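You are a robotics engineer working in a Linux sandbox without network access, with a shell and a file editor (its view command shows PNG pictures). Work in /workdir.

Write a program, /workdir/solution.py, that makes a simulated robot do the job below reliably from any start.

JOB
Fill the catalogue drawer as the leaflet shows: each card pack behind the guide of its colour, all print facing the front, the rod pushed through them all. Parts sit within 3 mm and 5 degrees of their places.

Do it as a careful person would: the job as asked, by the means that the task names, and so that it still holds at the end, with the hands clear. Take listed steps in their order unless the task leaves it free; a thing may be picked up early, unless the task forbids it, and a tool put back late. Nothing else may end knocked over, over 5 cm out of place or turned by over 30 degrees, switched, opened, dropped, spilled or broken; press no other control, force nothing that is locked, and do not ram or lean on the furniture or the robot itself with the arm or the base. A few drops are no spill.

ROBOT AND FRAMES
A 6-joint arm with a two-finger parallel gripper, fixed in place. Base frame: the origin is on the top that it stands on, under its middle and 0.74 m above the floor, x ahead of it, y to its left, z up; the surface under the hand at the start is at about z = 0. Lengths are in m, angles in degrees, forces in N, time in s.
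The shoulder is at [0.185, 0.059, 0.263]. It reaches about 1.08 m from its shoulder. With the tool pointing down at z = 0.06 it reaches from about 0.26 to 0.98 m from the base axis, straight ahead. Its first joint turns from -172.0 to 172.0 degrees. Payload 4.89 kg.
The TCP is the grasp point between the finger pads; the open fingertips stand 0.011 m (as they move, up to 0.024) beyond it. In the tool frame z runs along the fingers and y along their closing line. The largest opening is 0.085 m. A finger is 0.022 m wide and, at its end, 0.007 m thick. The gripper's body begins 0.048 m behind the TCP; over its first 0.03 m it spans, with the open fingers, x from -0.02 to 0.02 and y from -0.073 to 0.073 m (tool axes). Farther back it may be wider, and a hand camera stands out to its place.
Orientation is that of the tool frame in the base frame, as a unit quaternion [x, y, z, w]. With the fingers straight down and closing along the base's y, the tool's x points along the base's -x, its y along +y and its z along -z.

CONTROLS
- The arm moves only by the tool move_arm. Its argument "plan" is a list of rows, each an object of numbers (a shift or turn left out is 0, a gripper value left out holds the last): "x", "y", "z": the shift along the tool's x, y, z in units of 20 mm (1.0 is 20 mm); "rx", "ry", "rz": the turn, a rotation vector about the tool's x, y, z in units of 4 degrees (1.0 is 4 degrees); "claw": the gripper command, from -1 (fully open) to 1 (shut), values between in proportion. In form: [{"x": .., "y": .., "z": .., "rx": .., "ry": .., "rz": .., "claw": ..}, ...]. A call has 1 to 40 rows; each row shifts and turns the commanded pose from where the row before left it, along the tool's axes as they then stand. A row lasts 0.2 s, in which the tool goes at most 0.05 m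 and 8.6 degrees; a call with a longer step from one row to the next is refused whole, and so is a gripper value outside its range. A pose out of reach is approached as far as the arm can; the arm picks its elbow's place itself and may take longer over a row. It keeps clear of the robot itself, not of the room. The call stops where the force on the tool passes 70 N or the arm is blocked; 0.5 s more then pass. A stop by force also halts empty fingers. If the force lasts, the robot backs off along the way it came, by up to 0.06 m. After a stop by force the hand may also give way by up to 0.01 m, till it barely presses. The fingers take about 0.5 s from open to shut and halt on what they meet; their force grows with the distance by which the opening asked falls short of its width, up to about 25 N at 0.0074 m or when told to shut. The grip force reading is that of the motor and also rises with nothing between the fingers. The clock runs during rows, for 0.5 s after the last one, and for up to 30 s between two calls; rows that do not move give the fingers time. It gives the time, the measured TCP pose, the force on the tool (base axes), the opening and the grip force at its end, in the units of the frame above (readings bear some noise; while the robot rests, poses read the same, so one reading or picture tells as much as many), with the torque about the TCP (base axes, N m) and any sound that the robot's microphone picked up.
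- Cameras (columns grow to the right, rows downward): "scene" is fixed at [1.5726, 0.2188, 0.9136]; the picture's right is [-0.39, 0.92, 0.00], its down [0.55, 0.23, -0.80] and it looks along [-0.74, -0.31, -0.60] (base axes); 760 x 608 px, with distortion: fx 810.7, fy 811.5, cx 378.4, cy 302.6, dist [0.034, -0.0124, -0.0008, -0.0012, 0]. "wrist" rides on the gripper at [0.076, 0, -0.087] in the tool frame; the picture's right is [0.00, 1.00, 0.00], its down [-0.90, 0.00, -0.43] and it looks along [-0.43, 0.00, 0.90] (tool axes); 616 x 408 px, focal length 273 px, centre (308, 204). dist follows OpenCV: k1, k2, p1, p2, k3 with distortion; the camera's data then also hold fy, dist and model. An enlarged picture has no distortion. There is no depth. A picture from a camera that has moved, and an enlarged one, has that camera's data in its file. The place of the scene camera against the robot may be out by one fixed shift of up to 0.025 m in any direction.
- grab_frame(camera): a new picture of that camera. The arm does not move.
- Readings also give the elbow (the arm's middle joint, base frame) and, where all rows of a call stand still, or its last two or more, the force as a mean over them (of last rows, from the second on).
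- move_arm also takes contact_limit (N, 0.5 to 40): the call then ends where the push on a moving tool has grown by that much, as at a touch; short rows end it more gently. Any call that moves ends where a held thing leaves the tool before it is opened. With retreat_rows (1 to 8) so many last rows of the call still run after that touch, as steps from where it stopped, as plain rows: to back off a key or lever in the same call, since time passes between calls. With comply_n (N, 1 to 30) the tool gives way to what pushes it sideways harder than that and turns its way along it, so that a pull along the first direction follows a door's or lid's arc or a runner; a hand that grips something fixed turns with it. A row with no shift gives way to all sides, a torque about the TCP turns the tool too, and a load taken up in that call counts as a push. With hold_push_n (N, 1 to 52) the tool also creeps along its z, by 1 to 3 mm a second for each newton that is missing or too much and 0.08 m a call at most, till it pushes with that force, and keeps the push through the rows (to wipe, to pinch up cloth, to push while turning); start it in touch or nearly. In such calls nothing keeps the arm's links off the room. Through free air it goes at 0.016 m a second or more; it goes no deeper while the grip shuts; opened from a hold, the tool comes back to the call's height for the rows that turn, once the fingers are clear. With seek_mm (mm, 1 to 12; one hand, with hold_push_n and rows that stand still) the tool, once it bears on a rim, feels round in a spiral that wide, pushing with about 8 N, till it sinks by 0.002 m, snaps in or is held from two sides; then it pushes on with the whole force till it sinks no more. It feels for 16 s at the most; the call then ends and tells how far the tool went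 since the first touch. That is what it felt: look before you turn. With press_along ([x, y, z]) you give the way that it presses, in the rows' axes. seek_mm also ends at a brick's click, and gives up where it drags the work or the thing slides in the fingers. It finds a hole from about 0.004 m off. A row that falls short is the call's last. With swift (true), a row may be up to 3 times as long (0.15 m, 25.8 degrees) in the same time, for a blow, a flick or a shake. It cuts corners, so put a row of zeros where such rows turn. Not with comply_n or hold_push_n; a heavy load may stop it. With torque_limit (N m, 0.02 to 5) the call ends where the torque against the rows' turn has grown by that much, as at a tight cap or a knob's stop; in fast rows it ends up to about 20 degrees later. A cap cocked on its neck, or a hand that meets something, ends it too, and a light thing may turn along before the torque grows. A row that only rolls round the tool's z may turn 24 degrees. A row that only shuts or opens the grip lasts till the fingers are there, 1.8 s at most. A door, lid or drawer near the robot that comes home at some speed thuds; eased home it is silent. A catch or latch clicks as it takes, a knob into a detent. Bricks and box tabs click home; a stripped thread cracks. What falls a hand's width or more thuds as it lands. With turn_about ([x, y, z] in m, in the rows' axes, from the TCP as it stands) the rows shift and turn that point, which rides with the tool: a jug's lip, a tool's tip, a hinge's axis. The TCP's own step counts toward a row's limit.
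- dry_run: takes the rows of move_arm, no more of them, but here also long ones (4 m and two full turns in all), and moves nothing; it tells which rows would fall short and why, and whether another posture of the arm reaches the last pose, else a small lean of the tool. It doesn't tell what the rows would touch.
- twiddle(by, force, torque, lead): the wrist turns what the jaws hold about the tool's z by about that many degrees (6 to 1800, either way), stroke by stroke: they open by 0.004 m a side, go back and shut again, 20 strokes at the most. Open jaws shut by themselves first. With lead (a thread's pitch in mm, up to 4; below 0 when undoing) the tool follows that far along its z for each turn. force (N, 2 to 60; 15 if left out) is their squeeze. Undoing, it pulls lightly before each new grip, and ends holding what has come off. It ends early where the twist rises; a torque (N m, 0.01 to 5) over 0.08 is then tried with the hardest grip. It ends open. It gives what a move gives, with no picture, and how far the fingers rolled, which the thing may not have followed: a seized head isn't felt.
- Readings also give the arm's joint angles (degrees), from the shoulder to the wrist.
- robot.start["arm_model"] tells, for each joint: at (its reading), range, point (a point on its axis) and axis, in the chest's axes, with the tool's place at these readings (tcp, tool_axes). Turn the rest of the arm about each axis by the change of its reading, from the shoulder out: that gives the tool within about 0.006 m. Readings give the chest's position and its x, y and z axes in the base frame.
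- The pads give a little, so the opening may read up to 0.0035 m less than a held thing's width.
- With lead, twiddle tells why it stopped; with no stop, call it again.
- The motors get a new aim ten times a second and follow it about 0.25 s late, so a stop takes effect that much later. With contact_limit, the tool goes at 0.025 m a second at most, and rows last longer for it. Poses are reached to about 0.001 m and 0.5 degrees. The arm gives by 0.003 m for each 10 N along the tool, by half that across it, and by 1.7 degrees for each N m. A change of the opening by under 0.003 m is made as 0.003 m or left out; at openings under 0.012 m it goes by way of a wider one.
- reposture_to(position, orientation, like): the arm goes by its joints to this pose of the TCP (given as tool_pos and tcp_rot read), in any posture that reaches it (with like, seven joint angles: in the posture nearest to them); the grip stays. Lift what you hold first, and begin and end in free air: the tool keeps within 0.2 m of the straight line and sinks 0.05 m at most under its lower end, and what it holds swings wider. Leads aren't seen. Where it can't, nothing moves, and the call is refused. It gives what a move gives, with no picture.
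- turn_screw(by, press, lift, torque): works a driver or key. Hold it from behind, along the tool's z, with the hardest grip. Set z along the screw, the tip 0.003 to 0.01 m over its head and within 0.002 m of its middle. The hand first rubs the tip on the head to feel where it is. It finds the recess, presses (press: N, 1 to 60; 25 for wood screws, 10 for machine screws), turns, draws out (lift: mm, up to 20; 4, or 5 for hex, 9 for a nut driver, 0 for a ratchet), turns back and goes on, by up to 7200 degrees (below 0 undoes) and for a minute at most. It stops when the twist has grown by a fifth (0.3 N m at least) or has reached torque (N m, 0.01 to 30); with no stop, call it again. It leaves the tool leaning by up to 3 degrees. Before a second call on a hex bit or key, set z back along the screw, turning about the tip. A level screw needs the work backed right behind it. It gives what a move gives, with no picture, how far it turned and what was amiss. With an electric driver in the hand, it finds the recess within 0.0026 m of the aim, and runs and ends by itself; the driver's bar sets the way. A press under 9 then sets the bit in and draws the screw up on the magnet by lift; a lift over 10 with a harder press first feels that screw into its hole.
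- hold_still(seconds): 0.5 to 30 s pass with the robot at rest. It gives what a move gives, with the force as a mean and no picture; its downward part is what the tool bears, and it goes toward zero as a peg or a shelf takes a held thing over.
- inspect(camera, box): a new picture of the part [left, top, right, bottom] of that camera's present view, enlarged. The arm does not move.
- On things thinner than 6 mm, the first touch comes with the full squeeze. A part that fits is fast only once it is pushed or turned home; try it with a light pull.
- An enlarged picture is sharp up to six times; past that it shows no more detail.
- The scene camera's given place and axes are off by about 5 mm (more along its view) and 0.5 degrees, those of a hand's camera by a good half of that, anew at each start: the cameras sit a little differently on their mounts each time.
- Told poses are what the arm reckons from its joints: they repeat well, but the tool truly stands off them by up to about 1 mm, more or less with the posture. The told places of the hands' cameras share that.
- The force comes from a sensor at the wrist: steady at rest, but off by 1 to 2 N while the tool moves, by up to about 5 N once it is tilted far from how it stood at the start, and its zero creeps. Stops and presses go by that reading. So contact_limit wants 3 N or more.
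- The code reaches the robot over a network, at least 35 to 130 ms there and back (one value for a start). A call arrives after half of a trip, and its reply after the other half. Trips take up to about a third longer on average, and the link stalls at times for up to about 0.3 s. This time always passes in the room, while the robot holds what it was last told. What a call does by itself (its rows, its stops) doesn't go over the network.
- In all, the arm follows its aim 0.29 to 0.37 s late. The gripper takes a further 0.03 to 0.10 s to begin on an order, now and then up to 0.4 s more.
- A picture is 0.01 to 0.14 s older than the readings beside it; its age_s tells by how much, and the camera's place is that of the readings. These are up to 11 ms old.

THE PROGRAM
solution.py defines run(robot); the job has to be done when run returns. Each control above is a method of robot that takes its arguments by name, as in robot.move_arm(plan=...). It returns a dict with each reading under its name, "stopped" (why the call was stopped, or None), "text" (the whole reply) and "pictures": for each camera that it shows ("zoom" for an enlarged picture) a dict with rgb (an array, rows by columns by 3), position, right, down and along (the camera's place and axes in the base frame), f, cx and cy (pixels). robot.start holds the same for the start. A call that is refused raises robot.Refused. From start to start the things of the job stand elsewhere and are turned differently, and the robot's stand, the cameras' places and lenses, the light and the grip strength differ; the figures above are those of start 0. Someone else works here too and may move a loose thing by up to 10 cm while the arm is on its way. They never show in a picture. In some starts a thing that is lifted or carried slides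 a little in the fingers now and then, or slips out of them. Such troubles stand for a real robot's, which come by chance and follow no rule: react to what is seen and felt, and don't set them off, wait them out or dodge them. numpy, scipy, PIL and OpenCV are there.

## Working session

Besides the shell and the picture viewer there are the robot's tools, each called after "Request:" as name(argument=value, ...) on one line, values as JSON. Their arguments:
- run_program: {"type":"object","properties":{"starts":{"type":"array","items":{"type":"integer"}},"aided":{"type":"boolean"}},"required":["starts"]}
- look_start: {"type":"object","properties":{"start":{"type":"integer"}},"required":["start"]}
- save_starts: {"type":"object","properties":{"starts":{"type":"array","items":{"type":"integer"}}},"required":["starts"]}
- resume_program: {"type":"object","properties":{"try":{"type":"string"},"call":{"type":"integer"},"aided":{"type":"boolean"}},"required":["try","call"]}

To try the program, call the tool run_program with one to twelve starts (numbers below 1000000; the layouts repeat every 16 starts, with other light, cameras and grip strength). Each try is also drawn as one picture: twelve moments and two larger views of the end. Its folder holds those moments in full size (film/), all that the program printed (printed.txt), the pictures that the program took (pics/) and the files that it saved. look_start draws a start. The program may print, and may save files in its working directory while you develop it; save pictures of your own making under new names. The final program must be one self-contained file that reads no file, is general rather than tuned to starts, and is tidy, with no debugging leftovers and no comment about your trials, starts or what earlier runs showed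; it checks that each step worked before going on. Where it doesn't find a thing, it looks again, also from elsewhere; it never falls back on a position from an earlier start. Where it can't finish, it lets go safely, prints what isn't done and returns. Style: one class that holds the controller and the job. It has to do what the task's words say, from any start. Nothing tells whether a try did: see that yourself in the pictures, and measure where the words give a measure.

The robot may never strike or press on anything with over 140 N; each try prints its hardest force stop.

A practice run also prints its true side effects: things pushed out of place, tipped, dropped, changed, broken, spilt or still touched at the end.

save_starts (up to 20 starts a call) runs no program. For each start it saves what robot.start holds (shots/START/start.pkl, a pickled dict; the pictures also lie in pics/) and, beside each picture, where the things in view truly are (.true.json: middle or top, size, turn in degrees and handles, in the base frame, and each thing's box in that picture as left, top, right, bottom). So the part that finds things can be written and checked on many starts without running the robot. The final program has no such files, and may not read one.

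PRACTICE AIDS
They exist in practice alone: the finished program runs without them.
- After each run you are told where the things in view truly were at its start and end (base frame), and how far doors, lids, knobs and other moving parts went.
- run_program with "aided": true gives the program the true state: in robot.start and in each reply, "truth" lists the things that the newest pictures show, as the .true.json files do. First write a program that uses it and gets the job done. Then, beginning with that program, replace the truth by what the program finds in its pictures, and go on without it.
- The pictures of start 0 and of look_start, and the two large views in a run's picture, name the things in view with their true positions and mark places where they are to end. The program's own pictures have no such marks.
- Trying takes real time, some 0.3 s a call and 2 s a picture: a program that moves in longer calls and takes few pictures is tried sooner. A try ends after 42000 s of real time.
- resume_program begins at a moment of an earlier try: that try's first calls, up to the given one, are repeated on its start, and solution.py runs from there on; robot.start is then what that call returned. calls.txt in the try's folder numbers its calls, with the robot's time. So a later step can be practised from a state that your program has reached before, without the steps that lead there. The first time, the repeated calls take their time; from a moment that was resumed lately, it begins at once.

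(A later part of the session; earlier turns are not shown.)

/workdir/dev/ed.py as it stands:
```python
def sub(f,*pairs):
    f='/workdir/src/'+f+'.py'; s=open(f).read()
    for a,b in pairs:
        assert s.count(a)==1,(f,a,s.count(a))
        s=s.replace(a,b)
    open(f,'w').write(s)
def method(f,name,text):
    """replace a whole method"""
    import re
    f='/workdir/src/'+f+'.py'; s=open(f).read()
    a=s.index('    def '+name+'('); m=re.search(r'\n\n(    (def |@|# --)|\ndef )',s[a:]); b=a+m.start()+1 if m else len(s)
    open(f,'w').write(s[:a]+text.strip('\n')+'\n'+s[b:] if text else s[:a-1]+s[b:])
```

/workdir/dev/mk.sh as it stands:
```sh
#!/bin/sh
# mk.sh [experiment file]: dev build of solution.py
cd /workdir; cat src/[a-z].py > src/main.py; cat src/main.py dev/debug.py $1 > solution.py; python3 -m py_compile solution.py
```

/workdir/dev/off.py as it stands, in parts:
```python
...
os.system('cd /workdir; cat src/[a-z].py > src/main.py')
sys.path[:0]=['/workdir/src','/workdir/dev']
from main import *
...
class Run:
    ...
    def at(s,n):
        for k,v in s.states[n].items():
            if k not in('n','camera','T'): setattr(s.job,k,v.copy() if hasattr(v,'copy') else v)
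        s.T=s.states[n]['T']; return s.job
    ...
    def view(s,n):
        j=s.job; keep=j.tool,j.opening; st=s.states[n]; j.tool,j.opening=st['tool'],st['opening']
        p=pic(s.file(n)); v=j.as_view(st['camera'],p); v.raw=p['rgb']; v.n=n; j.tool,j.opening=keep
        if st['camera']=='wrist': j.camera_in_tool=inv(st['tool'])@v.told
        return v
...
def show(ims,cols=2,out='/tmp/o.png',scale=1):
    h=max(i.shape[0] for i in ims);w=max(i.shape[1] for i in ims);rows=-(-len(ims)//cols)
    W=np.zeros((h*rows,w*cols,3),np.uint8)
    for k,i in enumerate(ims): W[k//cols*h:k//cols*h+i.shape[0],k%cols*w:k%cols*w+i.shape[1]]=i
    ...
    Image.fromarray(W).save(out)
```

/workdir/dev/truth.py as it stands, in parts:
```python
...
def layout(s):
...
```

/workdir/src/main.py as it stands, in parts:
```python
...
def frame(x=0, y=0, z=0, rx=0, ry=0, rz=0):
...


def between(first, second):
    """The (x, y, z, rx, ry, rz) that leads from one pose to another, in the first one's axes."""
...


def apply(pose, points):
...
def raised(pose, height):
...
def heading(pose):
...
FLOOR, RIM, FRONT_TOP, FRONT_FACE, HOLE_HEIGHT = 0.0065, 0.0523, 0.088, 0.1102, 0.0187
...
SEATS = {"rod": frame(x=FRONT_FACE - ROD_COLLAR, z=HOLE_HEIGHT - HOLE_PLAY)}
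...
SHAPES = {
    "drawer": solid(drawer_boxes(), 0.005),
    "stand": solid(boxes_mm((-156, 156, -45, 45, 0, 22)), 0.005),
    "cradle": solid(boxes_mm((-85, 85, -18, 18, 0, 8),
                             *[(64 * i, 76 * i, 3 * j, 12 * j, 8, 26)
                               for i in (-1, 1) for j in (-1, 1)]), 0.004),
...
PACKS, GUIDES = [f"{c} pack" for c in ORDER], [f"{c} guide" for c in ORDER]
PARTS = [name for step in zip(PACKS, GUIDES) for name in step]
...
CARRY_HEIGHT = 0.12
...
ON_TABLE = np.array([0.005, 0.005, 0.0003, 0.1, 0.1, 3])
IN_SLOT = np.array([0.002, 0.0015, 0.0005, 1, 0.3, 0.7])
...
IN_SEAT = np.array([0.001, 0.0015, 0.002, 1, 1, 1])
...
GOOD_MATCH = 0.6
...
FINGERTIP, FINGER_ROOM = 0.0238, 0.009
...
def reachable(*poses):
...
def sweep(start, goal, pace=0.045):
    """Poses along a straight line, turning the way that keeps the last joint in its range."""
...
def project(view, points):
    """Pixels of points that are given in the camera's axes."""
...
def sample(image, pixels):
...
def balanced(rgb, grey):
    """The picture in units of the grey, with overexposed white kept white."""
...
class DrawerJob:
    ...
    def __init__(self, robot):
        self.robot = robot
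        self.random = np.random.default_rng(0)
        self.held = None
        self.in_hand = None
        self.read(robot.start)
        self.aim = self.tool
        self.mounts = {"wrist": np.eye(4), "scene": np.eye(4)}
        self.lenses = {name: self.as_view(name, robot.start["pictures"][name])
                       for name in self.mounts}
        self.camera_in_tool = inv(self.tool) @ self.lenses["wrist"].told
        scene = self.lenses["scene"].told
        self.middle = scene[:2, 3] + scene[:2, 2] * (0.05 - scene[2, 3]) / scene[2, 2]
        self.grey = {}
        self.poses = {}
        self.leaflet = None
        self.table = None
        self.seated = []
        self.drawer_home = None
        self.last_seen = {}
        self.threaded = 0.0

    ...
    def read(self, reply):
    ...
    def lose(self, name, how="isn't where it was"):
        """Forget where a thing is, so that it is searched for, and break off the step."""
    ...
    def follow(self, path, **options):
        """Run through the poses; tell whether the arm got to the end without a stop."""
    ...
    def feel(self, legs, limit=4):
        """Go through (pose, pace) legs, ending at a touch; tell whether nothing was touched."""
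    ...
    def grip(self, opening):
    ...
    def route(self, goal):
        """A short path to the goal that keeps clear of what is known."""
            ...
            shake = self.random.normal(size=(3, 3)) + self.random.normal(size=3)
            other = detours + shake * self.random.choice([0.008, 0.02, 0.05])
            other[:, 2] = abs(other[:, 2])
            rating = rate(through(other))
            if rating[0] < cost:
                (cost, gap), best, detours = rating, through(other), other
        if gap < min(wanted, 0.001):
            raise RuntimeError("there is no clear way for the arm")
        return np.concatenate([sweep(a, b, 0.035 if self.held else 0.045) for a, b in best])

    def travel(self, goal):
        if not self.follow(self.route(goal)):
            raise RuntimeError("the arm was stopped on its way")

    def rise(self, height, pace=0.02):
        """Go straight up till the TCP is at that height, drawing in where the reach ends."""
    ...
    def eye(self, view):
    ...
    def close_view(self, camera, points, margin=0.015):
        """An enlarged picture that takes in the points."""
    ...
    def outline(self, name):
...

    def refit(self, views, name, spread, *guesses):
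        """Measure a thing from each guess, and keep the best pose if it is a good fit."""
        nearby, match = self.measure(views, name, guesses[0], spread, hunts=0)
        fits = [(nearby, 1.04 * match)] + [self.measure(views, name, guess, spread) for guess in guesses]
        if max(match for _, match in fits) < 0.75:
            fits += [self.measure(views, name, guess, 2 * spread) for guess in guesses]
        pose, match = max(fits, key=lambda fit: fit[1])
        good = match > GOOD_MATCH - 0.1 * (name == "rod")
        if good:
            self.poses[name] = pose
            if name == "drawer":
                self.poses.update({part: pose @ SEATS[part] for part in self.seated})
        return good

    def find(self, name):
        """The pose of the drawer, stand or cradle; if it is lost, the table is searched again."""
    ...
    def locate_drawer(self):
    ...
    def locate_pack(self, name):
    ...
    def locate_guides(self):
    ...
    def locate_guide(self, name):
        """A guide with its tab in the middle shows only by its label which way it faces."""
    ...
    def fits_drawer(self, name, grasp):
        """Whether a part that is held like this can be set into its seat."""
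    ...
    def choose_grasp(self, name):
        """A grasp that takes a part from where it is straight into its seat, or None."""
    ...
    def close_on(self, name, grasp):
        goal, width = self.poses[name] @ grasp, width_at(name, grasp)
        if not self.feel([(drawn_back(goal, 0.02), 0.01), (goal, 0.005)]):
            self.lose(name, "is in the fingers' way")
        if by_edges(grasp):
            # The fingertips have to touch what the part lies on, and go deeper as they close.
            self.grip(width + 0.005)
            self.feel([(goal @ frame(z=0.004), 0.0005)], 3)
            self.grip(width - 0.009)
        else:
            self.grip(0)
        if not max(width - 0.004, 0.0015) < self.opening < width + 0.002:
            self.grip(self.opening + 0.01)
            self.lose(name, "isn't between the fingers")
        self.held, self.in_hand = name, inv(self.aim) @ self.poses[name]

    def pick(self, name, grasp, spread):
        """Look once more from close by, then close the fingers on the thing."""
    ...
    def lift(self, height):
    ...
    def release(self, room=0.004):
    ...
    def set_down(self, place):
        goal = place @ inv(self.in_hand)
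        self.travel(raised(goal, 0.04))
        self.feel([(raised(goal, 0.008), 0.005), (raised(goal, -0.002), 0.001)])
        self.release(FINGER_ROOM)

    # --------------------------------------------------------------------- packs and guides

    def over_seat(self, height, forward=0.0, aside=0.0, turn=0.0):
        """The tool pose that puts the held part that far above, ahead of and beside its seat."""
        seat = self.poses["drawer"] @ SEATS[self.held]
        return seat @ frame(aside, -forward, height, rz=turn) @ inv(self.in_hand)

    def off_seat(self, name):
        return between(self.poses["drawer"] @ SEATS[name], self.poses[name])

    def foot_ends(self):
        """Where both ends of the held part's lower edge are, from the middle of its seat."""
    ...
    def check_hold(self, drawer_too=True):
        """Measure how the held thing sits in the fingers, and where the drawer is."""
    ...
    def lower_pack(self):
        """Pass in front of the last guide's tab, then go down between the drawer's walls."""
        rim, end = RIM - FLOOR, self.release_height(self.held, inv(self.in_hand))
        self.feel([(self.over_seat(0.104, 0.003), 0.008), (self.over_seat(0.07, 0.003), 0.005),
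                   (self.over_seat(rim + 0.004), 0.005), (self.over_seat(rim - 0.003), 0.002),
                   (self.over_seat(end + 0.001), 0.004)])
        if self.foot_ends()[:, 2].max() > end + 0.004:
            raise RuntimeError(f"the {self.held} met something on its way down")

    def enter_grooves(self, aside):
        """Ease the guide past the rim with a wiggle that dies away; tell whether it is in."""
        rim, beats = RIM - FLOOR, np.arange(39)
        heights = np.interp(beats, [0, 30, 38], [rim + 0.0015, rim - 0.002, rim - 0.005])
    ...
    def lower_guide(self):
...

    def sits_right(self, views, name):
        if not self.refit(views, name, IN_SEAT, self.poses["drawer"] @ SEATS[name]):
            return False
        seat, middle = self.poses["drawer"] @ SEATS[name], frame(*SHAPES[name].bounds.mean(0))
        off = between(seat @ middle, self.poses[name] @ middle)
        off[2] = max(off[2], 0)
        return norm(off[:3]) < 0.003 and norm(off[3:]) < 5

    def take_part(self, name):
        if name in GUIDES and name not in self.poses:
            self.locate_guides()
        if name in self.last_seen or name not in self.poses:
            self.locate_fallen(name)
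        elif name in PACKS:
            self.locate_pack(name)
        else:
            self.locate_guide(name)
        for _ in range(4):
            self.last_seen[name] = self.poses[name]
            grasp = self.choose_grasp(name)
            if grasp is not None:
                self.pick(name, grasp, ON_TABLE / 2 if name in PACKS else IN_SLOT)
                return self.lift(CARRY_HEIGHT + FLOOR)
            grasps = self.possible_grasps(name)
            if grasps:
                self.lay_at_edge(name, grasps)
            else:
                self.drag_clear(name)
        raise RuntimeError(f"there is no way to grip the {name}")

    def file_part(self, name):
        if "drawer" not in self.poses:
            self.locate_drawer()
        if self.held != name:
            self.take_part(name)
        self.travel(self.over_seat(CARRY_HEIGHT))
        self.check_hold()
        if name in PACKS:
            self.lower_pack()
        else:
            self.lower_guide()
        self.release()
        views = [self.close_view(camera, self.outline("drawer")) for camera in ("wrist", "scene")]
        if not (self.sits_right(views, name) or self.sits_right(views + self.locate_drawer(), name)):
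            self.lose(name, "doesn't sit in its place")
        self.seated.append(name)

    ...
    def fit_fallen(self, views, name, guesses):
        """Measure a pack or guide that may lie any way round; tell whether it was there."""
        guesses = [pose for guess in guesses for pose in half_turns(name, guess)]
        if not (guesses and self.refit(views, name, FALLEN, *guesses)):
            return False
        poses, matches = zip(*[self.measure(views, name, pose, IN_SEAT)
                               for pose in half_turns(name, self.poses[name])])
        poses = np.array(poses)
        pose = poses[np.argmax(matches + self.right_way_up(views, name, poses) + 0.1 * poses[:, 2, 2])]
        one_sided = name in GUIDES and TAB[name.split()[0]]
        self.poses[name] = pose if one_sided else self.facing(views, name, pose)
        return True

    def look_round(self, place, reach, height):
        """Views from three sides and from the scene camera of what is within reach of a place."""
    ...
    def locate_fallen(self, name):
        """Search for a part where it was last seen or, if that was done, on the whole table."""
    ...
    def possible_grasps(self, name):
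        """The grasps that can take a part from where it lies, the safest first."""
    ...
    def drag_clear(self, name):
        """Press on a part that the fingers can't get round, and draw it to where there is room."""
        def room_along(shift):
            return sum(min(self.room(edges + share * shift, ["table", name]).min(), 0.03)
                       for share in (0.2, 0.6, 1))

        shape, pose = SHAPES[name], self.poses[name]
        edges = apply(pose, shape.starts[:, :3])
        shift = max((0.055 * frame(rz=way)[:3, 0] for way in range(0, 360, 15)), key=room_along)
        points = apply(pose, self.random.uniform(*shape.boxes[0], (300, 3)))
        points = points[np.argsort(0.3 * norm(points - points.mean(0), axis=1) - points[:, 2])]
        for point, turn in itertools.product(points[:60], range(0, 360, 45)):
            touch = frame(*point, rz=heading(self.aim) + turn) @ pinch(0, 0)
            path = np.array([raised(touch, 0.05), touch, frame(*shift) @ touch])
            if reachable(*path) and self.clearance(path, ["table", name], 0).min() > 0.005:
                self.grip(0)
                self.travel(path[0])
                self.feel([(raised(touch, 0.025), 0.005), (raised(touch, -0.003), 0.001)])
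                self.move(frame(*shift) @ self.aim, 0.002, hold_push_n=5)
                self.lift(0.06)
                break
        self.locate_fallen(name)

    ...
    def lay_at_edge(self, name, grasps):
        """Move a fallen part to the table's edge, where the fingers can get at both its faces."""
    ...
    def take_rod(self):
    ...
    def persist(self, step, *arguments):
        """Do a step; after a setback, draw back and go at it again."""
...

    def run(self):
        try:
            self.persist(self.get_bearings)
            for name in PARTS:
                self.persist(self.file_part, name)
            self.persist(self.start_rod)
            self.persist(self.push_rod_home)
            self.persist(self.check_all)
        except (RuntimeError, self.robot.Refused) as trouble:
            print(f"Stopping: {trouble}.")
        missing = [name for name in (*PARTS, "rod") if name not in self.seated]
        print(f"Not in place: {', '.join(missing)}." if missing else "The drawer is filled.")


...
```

```bash
cd /workdir && cat > dev/offs.py <<'E'
import sys,re,glob,numpy as np
np.set_printoptions(suppress=True,linewidth=200,precision=1)
V=lambda l:[float(x) for x in re.findall(r'\[([^\]]*)\]',l)[-1].split()]
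rows=[]
for d in sorted(glob.glob('/workdir/runs/'+sys.argv[1])):
    S={};T={};feel=None;H={}
    for l in open(d+'/log.txt'):
        if l.startswith('    feel'): feel=V(l)
        m=re.match(r'(SITS|TRUE|HOLD) (\w+ pack)',l)
        if m and '[' in l:
            if m[1]=='SITS': S.setdefault(m[2],[feel]).append(V(l))
            elif m[1]=='HOLD': H[m[2]]=[float(x) for x in re.findall(r'\[([^\]]*)\]',l)[0].split()]
            else: T[m[2]]=V(l)
    for n in S:
        if len(S[n])>=3 and n in T: rows.append((d[-11:],n,[S[n][0][1],S[n][1][1],S[n][-1][1],T[n][1],S[n][1][0],S[n][-1][0],T[n][0],H[n][0],H[n][3],H[n][4]]))
A=np.array([r[2] for r in rows]); print('y: release, placed, end, true | x: placed, end, true | grasp x, roll, tilt'); print(len(A)); np.set_printoptions(precision=2); print(A.mean(0),A.std(0)); np.set_printoptions(precision=1)
for r in rows:
    if max(np.hypot(r[2][3],r[2][6]),np.hypot(r[2][2],r[2][5]))>float(sys.argv[2]): print(r[0],r[1],np.array(r[2]))
E
python3 dev/offs.py '028*' 1.7
```

```text
y: release, placed, end, true | x: placed, end, true | grasp x, roll, tilt
54
[ 0.04 -0.2   0.02  0.47  0.12  0.18  0.03 -0.96  0.13  0.25] [ 0.57  0.61  0.72  0.84  0.71  0.71  0.92 22.71  0.53  2.85]
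028_start44 green pack [ -0.6  -1.   -1.1   0.4  -0.9  -1.2  -2.  -37.   -0.1  -0.1]
028_start45 blue pack [ 1.4  0.8  0.7  2.1  1.3  1.2  1.4 37.5  0.7 -0.3]
028_start45 yellow pack [ 0.8  0.5  0.6  1.6 -0.9 -0.7 -1.   0.1  0.6 -0.2]
028_start52 blue pack [  0.5   0.2  -0.1   0.   -1.4  -1.2  -1.8 -37.5   0.3  -0.1]
028_start53 yellow pack [ 0.8  0.5  0.5  1.7 -0.1 -0.  -1.1 -0.1  1.2  0.1]
028_start57 orange pack [ 0.4  0.2  1.4  2.  -0.2 -0.7 -1.  -0.6 -0.7 -0.1]
028_start57 green pack [ -1.4  -1.8  -1.1   0.    0.3   1.5   1.7 -34.   -0.2  -0.3]
028_start59 blue pack [ 0.7  0.9  0.7  2.   1.3  1.2  1.  37.7  0.5 -0. ]
028_start59 green pack [  0.9   0.7   0.9   1.9  -0.8   0.2  -0.5 -34.7   0.5   0. ]
028_start60 yellow pack [-1.  -0.9 -0.8 -0.8 -1.1 -1.  -1.6  1.2 -0.5 -0.1]
```

```bash
cd /workdir && cat > /tmp/a.py <<'E'
import sys,re; sys.path.insert(0,'/workdir/dev')
from off import *
ims=[]
for d in ('028_start44','028_start46','028_start52','028_start57','028_start59','028_start60'):
    L=open(f'/workdir/runs/{d}/log.txt').read(); r=Run(d)
    P=[eval(x) for x in re.findall(r'measure rod pics (\[[^\]]*\])',L)]
    g=eval(re.findall(r'measure rod pics (\[[^\]]*\])',L[L.index('> gauge_rod'):])[0])
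    for ns in (P[0],g):
        nxt=min(n for n in r.states if n>ns[-1]+1); j=r.at(nxt if ns is P[0] else ns[-1]); pose=j.poses['rod']; j.at(ns[-1]); v=r.view(ns[0])
        hsv=cv2.cvtColor(balanced(v.rgb,j.grey['wrist']),cv2.COLOR_RGB2HSV)
        if ns is P[0]:
            pts=apply(pose,[(x,y,0) for x in np.linspace(-.11,.09,50) for y in (-.0012,0,.0012)])
            q=sample(hsv,project(v,apply(inv(j.eye(v)),pts))[None])[0]; print(d,np.percentile(q,[10,50,90],axis=0).T.round(2).tolist())
        ims.append(v.raw)
show(ims,4,scale=.55)
E
python3 /tmp/a.py
```

```text
Traceback (most recent call last):
  File "/tmp/a.py", line 9, in <module>
    nxt=min(n for n in r.states if n>ns[-1]+1); j=r.at(nxt if ns is P[0] else ns[-1]); pose=j.poses['rod']; j.at(ns[-1]); v=r.view(ns[0])
                                                                                                            ^^^^
AttributeError: 'DrawerJob' object has no attribute 'at'
```

View /tmp/o.png

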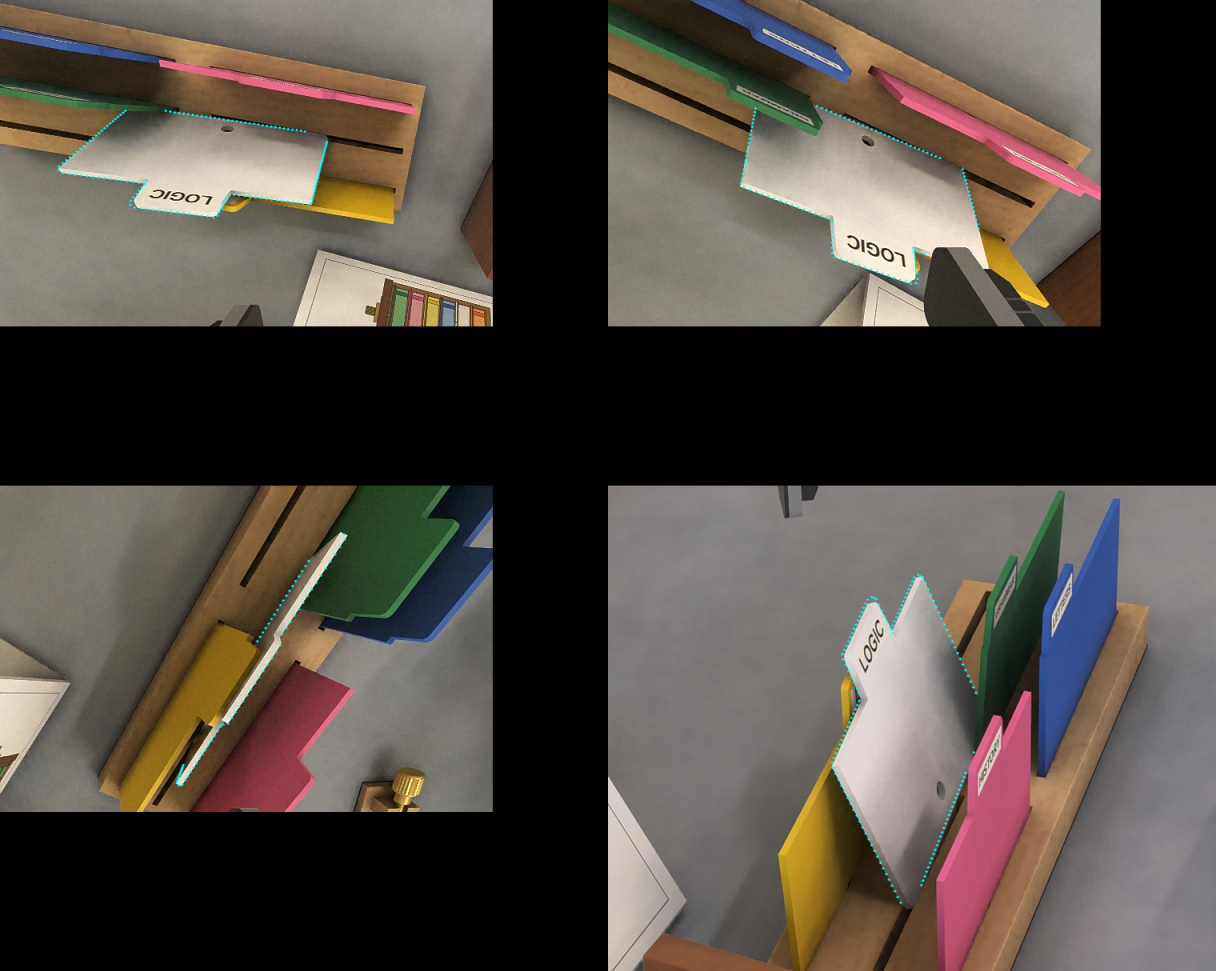

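```bash
cd /workdir && cat > /tmp/e.py <<'E'
import sys; sys.path.insert(0,'/workdir/dev')
from ed import *
sub('b',('''    def refit(self, views, name, spread, *guesses):''','''    def refit(self, views, name, spread, *guesses, least=GOOD_MATCH):'''),
('''good = match > GOOD_MATCH - 0.1''','''good = match > least - 0.1'''))
sub('d',('''FALLEN, *guesses)):''','''FALLEN, *guesses, least=0.7)):'''),
('''        shift = max((0.055 * frame(rz=way)[:3, 0] for way in range(0, 360, 15)), key=room_along)
''','''        shift = max((distance * frame(rz=heading(pose) + way)[:3, 0]
                     for way in range(0, 360, 15) for distance in (0.055, 0.025)), key=room_along)
'''))
sub('c',('''            raise RuntimeError(f"the {self.held} met something on its way down")

    def enter_grooves''','''            raise RuntimeError(f"the {self.held} met something on its way down")
        aside, behind_seat, _ = self.foot_ends().mean(0)
        self.feel([(self.over_seat(end + 0.001, behind_seat, -aside), 0.001)])

    def enter_grooves'''))
method('c','sits_right','''
    def in_seat(self, name, tolerance=0.003):
        seat, middle = self.poses["drawer"] @ SEATS[name], frame(*SHAPES[name].bounds.mean(0))
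        off = between(seat @ middle, self.poses[name] @ middle)
        off[2] = max(off[2], 0)
        return norm(off[:3]) < tolerance and norm(off[3:]) < 5

    def sits_right(self, views, name, tolerance=0.003):
        return (self.refit(views, name, IN_SEAT, self.poses["drawer"] @ SEATS[name])
                and self.in_seat(name, tolerance))
''')
method('c','take_part','''
    def locate_part(self, name):
        if name in GUIDES and name not in self.poses:
            self.locate_guides()
        if name in self.last_seen or name not in self.poses:
            self.locate_fallen(name)
        elif name in PACKS:
            self.locate_pack(name)
        else:
            self.locate_guide(name)

    def take_part(self, name):
        for _ in range(5):
            self.last_seen[name] = self.poses[name]
            grasp = self.choose_grasp(name)
            if grasp is not None:
                self.pick(name, grasp, ON_TABLE / 2 if name in PACKS else IN_SLOT)
                return self.lift(CARRY_HEIGHT + FLOOR)
            grasps = self.possible_grasps(name)
            if grasps:
                self.lay_at_edge(name, grasps)
            else:
                self.drag_clear(name)
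        raise RuntimeError(f"there is no way to grip the {name}")
''')
method('c','file_part','''
    def seat_part(self, name):
        self.travel(self.over_seat(CARRY_HEIGHT))
        self.check_hold()
        if name in PACKS:
            self.lower_pack()
        else:
            self.lower_guide()
        self.release()
        # A pack has some play between its guides till the rod has centred it.
        tolerance = 0.0045 if name in PACKS else 0.003
        views = [self.close_view(camera, self.outline("drawer")) for camera in ("wrist", "scene")]
        if not (self.sits_right(views, name, tolerance)
                or self.sits_right(views + self.locate_drawer(), name, tolerance)):
            self.lose(name, "doesn't sit in its place")

    def file_part(self, name):
        if "drawer" not in self.poses:
            self.locate_drawer()
        if self.held and not self.fits_drawer(name, self.grasp):
            self.put_back()
        if not self.held:
            self.locate_part(name)
            if not self.in_seat(name):
                self.take_part(name)
        if self.held:
            self.seat_part(name)
        self.seated.append(name)
''')
sub('c',('''        self.held, self.in_hand = name, inv(self.aim) @ self.poses[name]
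''','''        self.held, self.grasp, self.taken_from = name, grasp, self.poses[name]
        self.in_hand = inv(self.aim) @ self.taken_from
'''),('''        self.release(FINGER_ROOM)

''','''        self.release(FINGER_ROOM)

    def put_back(self):
        """Set the held thing down where it was taken from or, failing that, where the hand is."""
        try:
            self.set_down(self.taken_from)
        except RuntimeError:
            if self.held:
                self.feel([(raised(self.aim, -self.aim[2, 3]), 0.004)])
                self.release(FINGER_ROOM)

'''),('''        self.travel(raised(goal, 0.04))
        self.feel([(raised(goal, 0.008)''','''        self.travel(raised(goal, 0.05))
        self.feel([(raised(goal, 0.008)'''))
sub('a',('''        self.in_hand = None
''','''        self.grasp = None
        self.in_hand = None
        self.taken_from = None
        self.pace = 0.045
'''),('''sweep(a, b, 0.035 if self.held else 0.045) for a, b in best])''','''sweep(a, b, self.pace * (0.78 if self.held else 1)) for a, b in best])'''),
('''        if not self.follow(self.route(goal)):
''','''        """Go to the goal; once the arm has met something unforeseen, it goes slowly for good."""
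        if not self.follow(self.route(goal)):
            self.pace = 0.01
'''))
sub('e',('''            print(f"Stopping: {trouble}.")
''','''            print(f"Stopping: {trouble}.")
            self.let_go()
'''),('''    def run(self):
''','''    def let_go(self):
        try:
            if self.held:
                self.put_back()
            self.rise(0.23)
        except (RuntimeError, self.robot.Refused) as trouble:
            print(f"While letting go: {trouble}.")

    def run(self):
'''))
E
python3 /tmp/e.py
cat > dev/x11.py <<'E'
def experiment(job):
    """fill the drawer, then drop the rod on purpose and take pictures"""
    rs = np.random.default_rng(int(abs(job.lenses['scene'].rgb.sum())) % 100000)
    job.persist(job.get_bearings)
    for name in PARTS: job.persist(job.file_part, name)
    name = 'rod'
    try:
        job.take_rod()
        place = job.find("drawer")[:2, 3]; across = heading(job.lenses["scene"].told)
        options = [frame(*place, 0.14, rz=across + turn) @ inv(job.in_hand) for turn in (0, 180)]
        path = job.route(min(options, key=lambda pose: (not reachable(pose), len(sweep(job.aim, pose)))))
        k = min(rs.integers(0, 8), len(path) - 1)
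        poses = [job.aim, *path[:k + 3]]
        plan = [dict(zip(("x", "y", "z", "rx", "ry", "rz"), map(float, between(a, b) / [0.02, 0.02, 0.02, 4, 4, 4]))) for a, b in zip(poses, poses[1:])]
        plan[min(k, len(plan) - 1)]['claw'] = 0.5
        job.held = None; job.read(job.robot.move_arm(plan=plan + [{'x': 0.0}])); job.aim = poses[-1]
        del job.poses[name]
    except RuntimeError as e:
        P('SKIP', e); k = -1
    at = (job.tool @ job.in_hand)[:2, 3]
    job.rise(0.23); job.grip(0.085)
    ns = [v.n for v in job.look_round(np.r_[at, 0.04], 0.2, 0.3)]
    t = job.robot.T[name]
    ns += [v.n for v in job.look_round(np.array(t['centre']), 0.14, 0.24)]
    P('DROP', (name, int(k), ns, at.round(3).tolist(), job.robot.T[name]))
E
dev/mk.sh dev/x11.py; cp -r src src_v38
```

```text
(no output)
```

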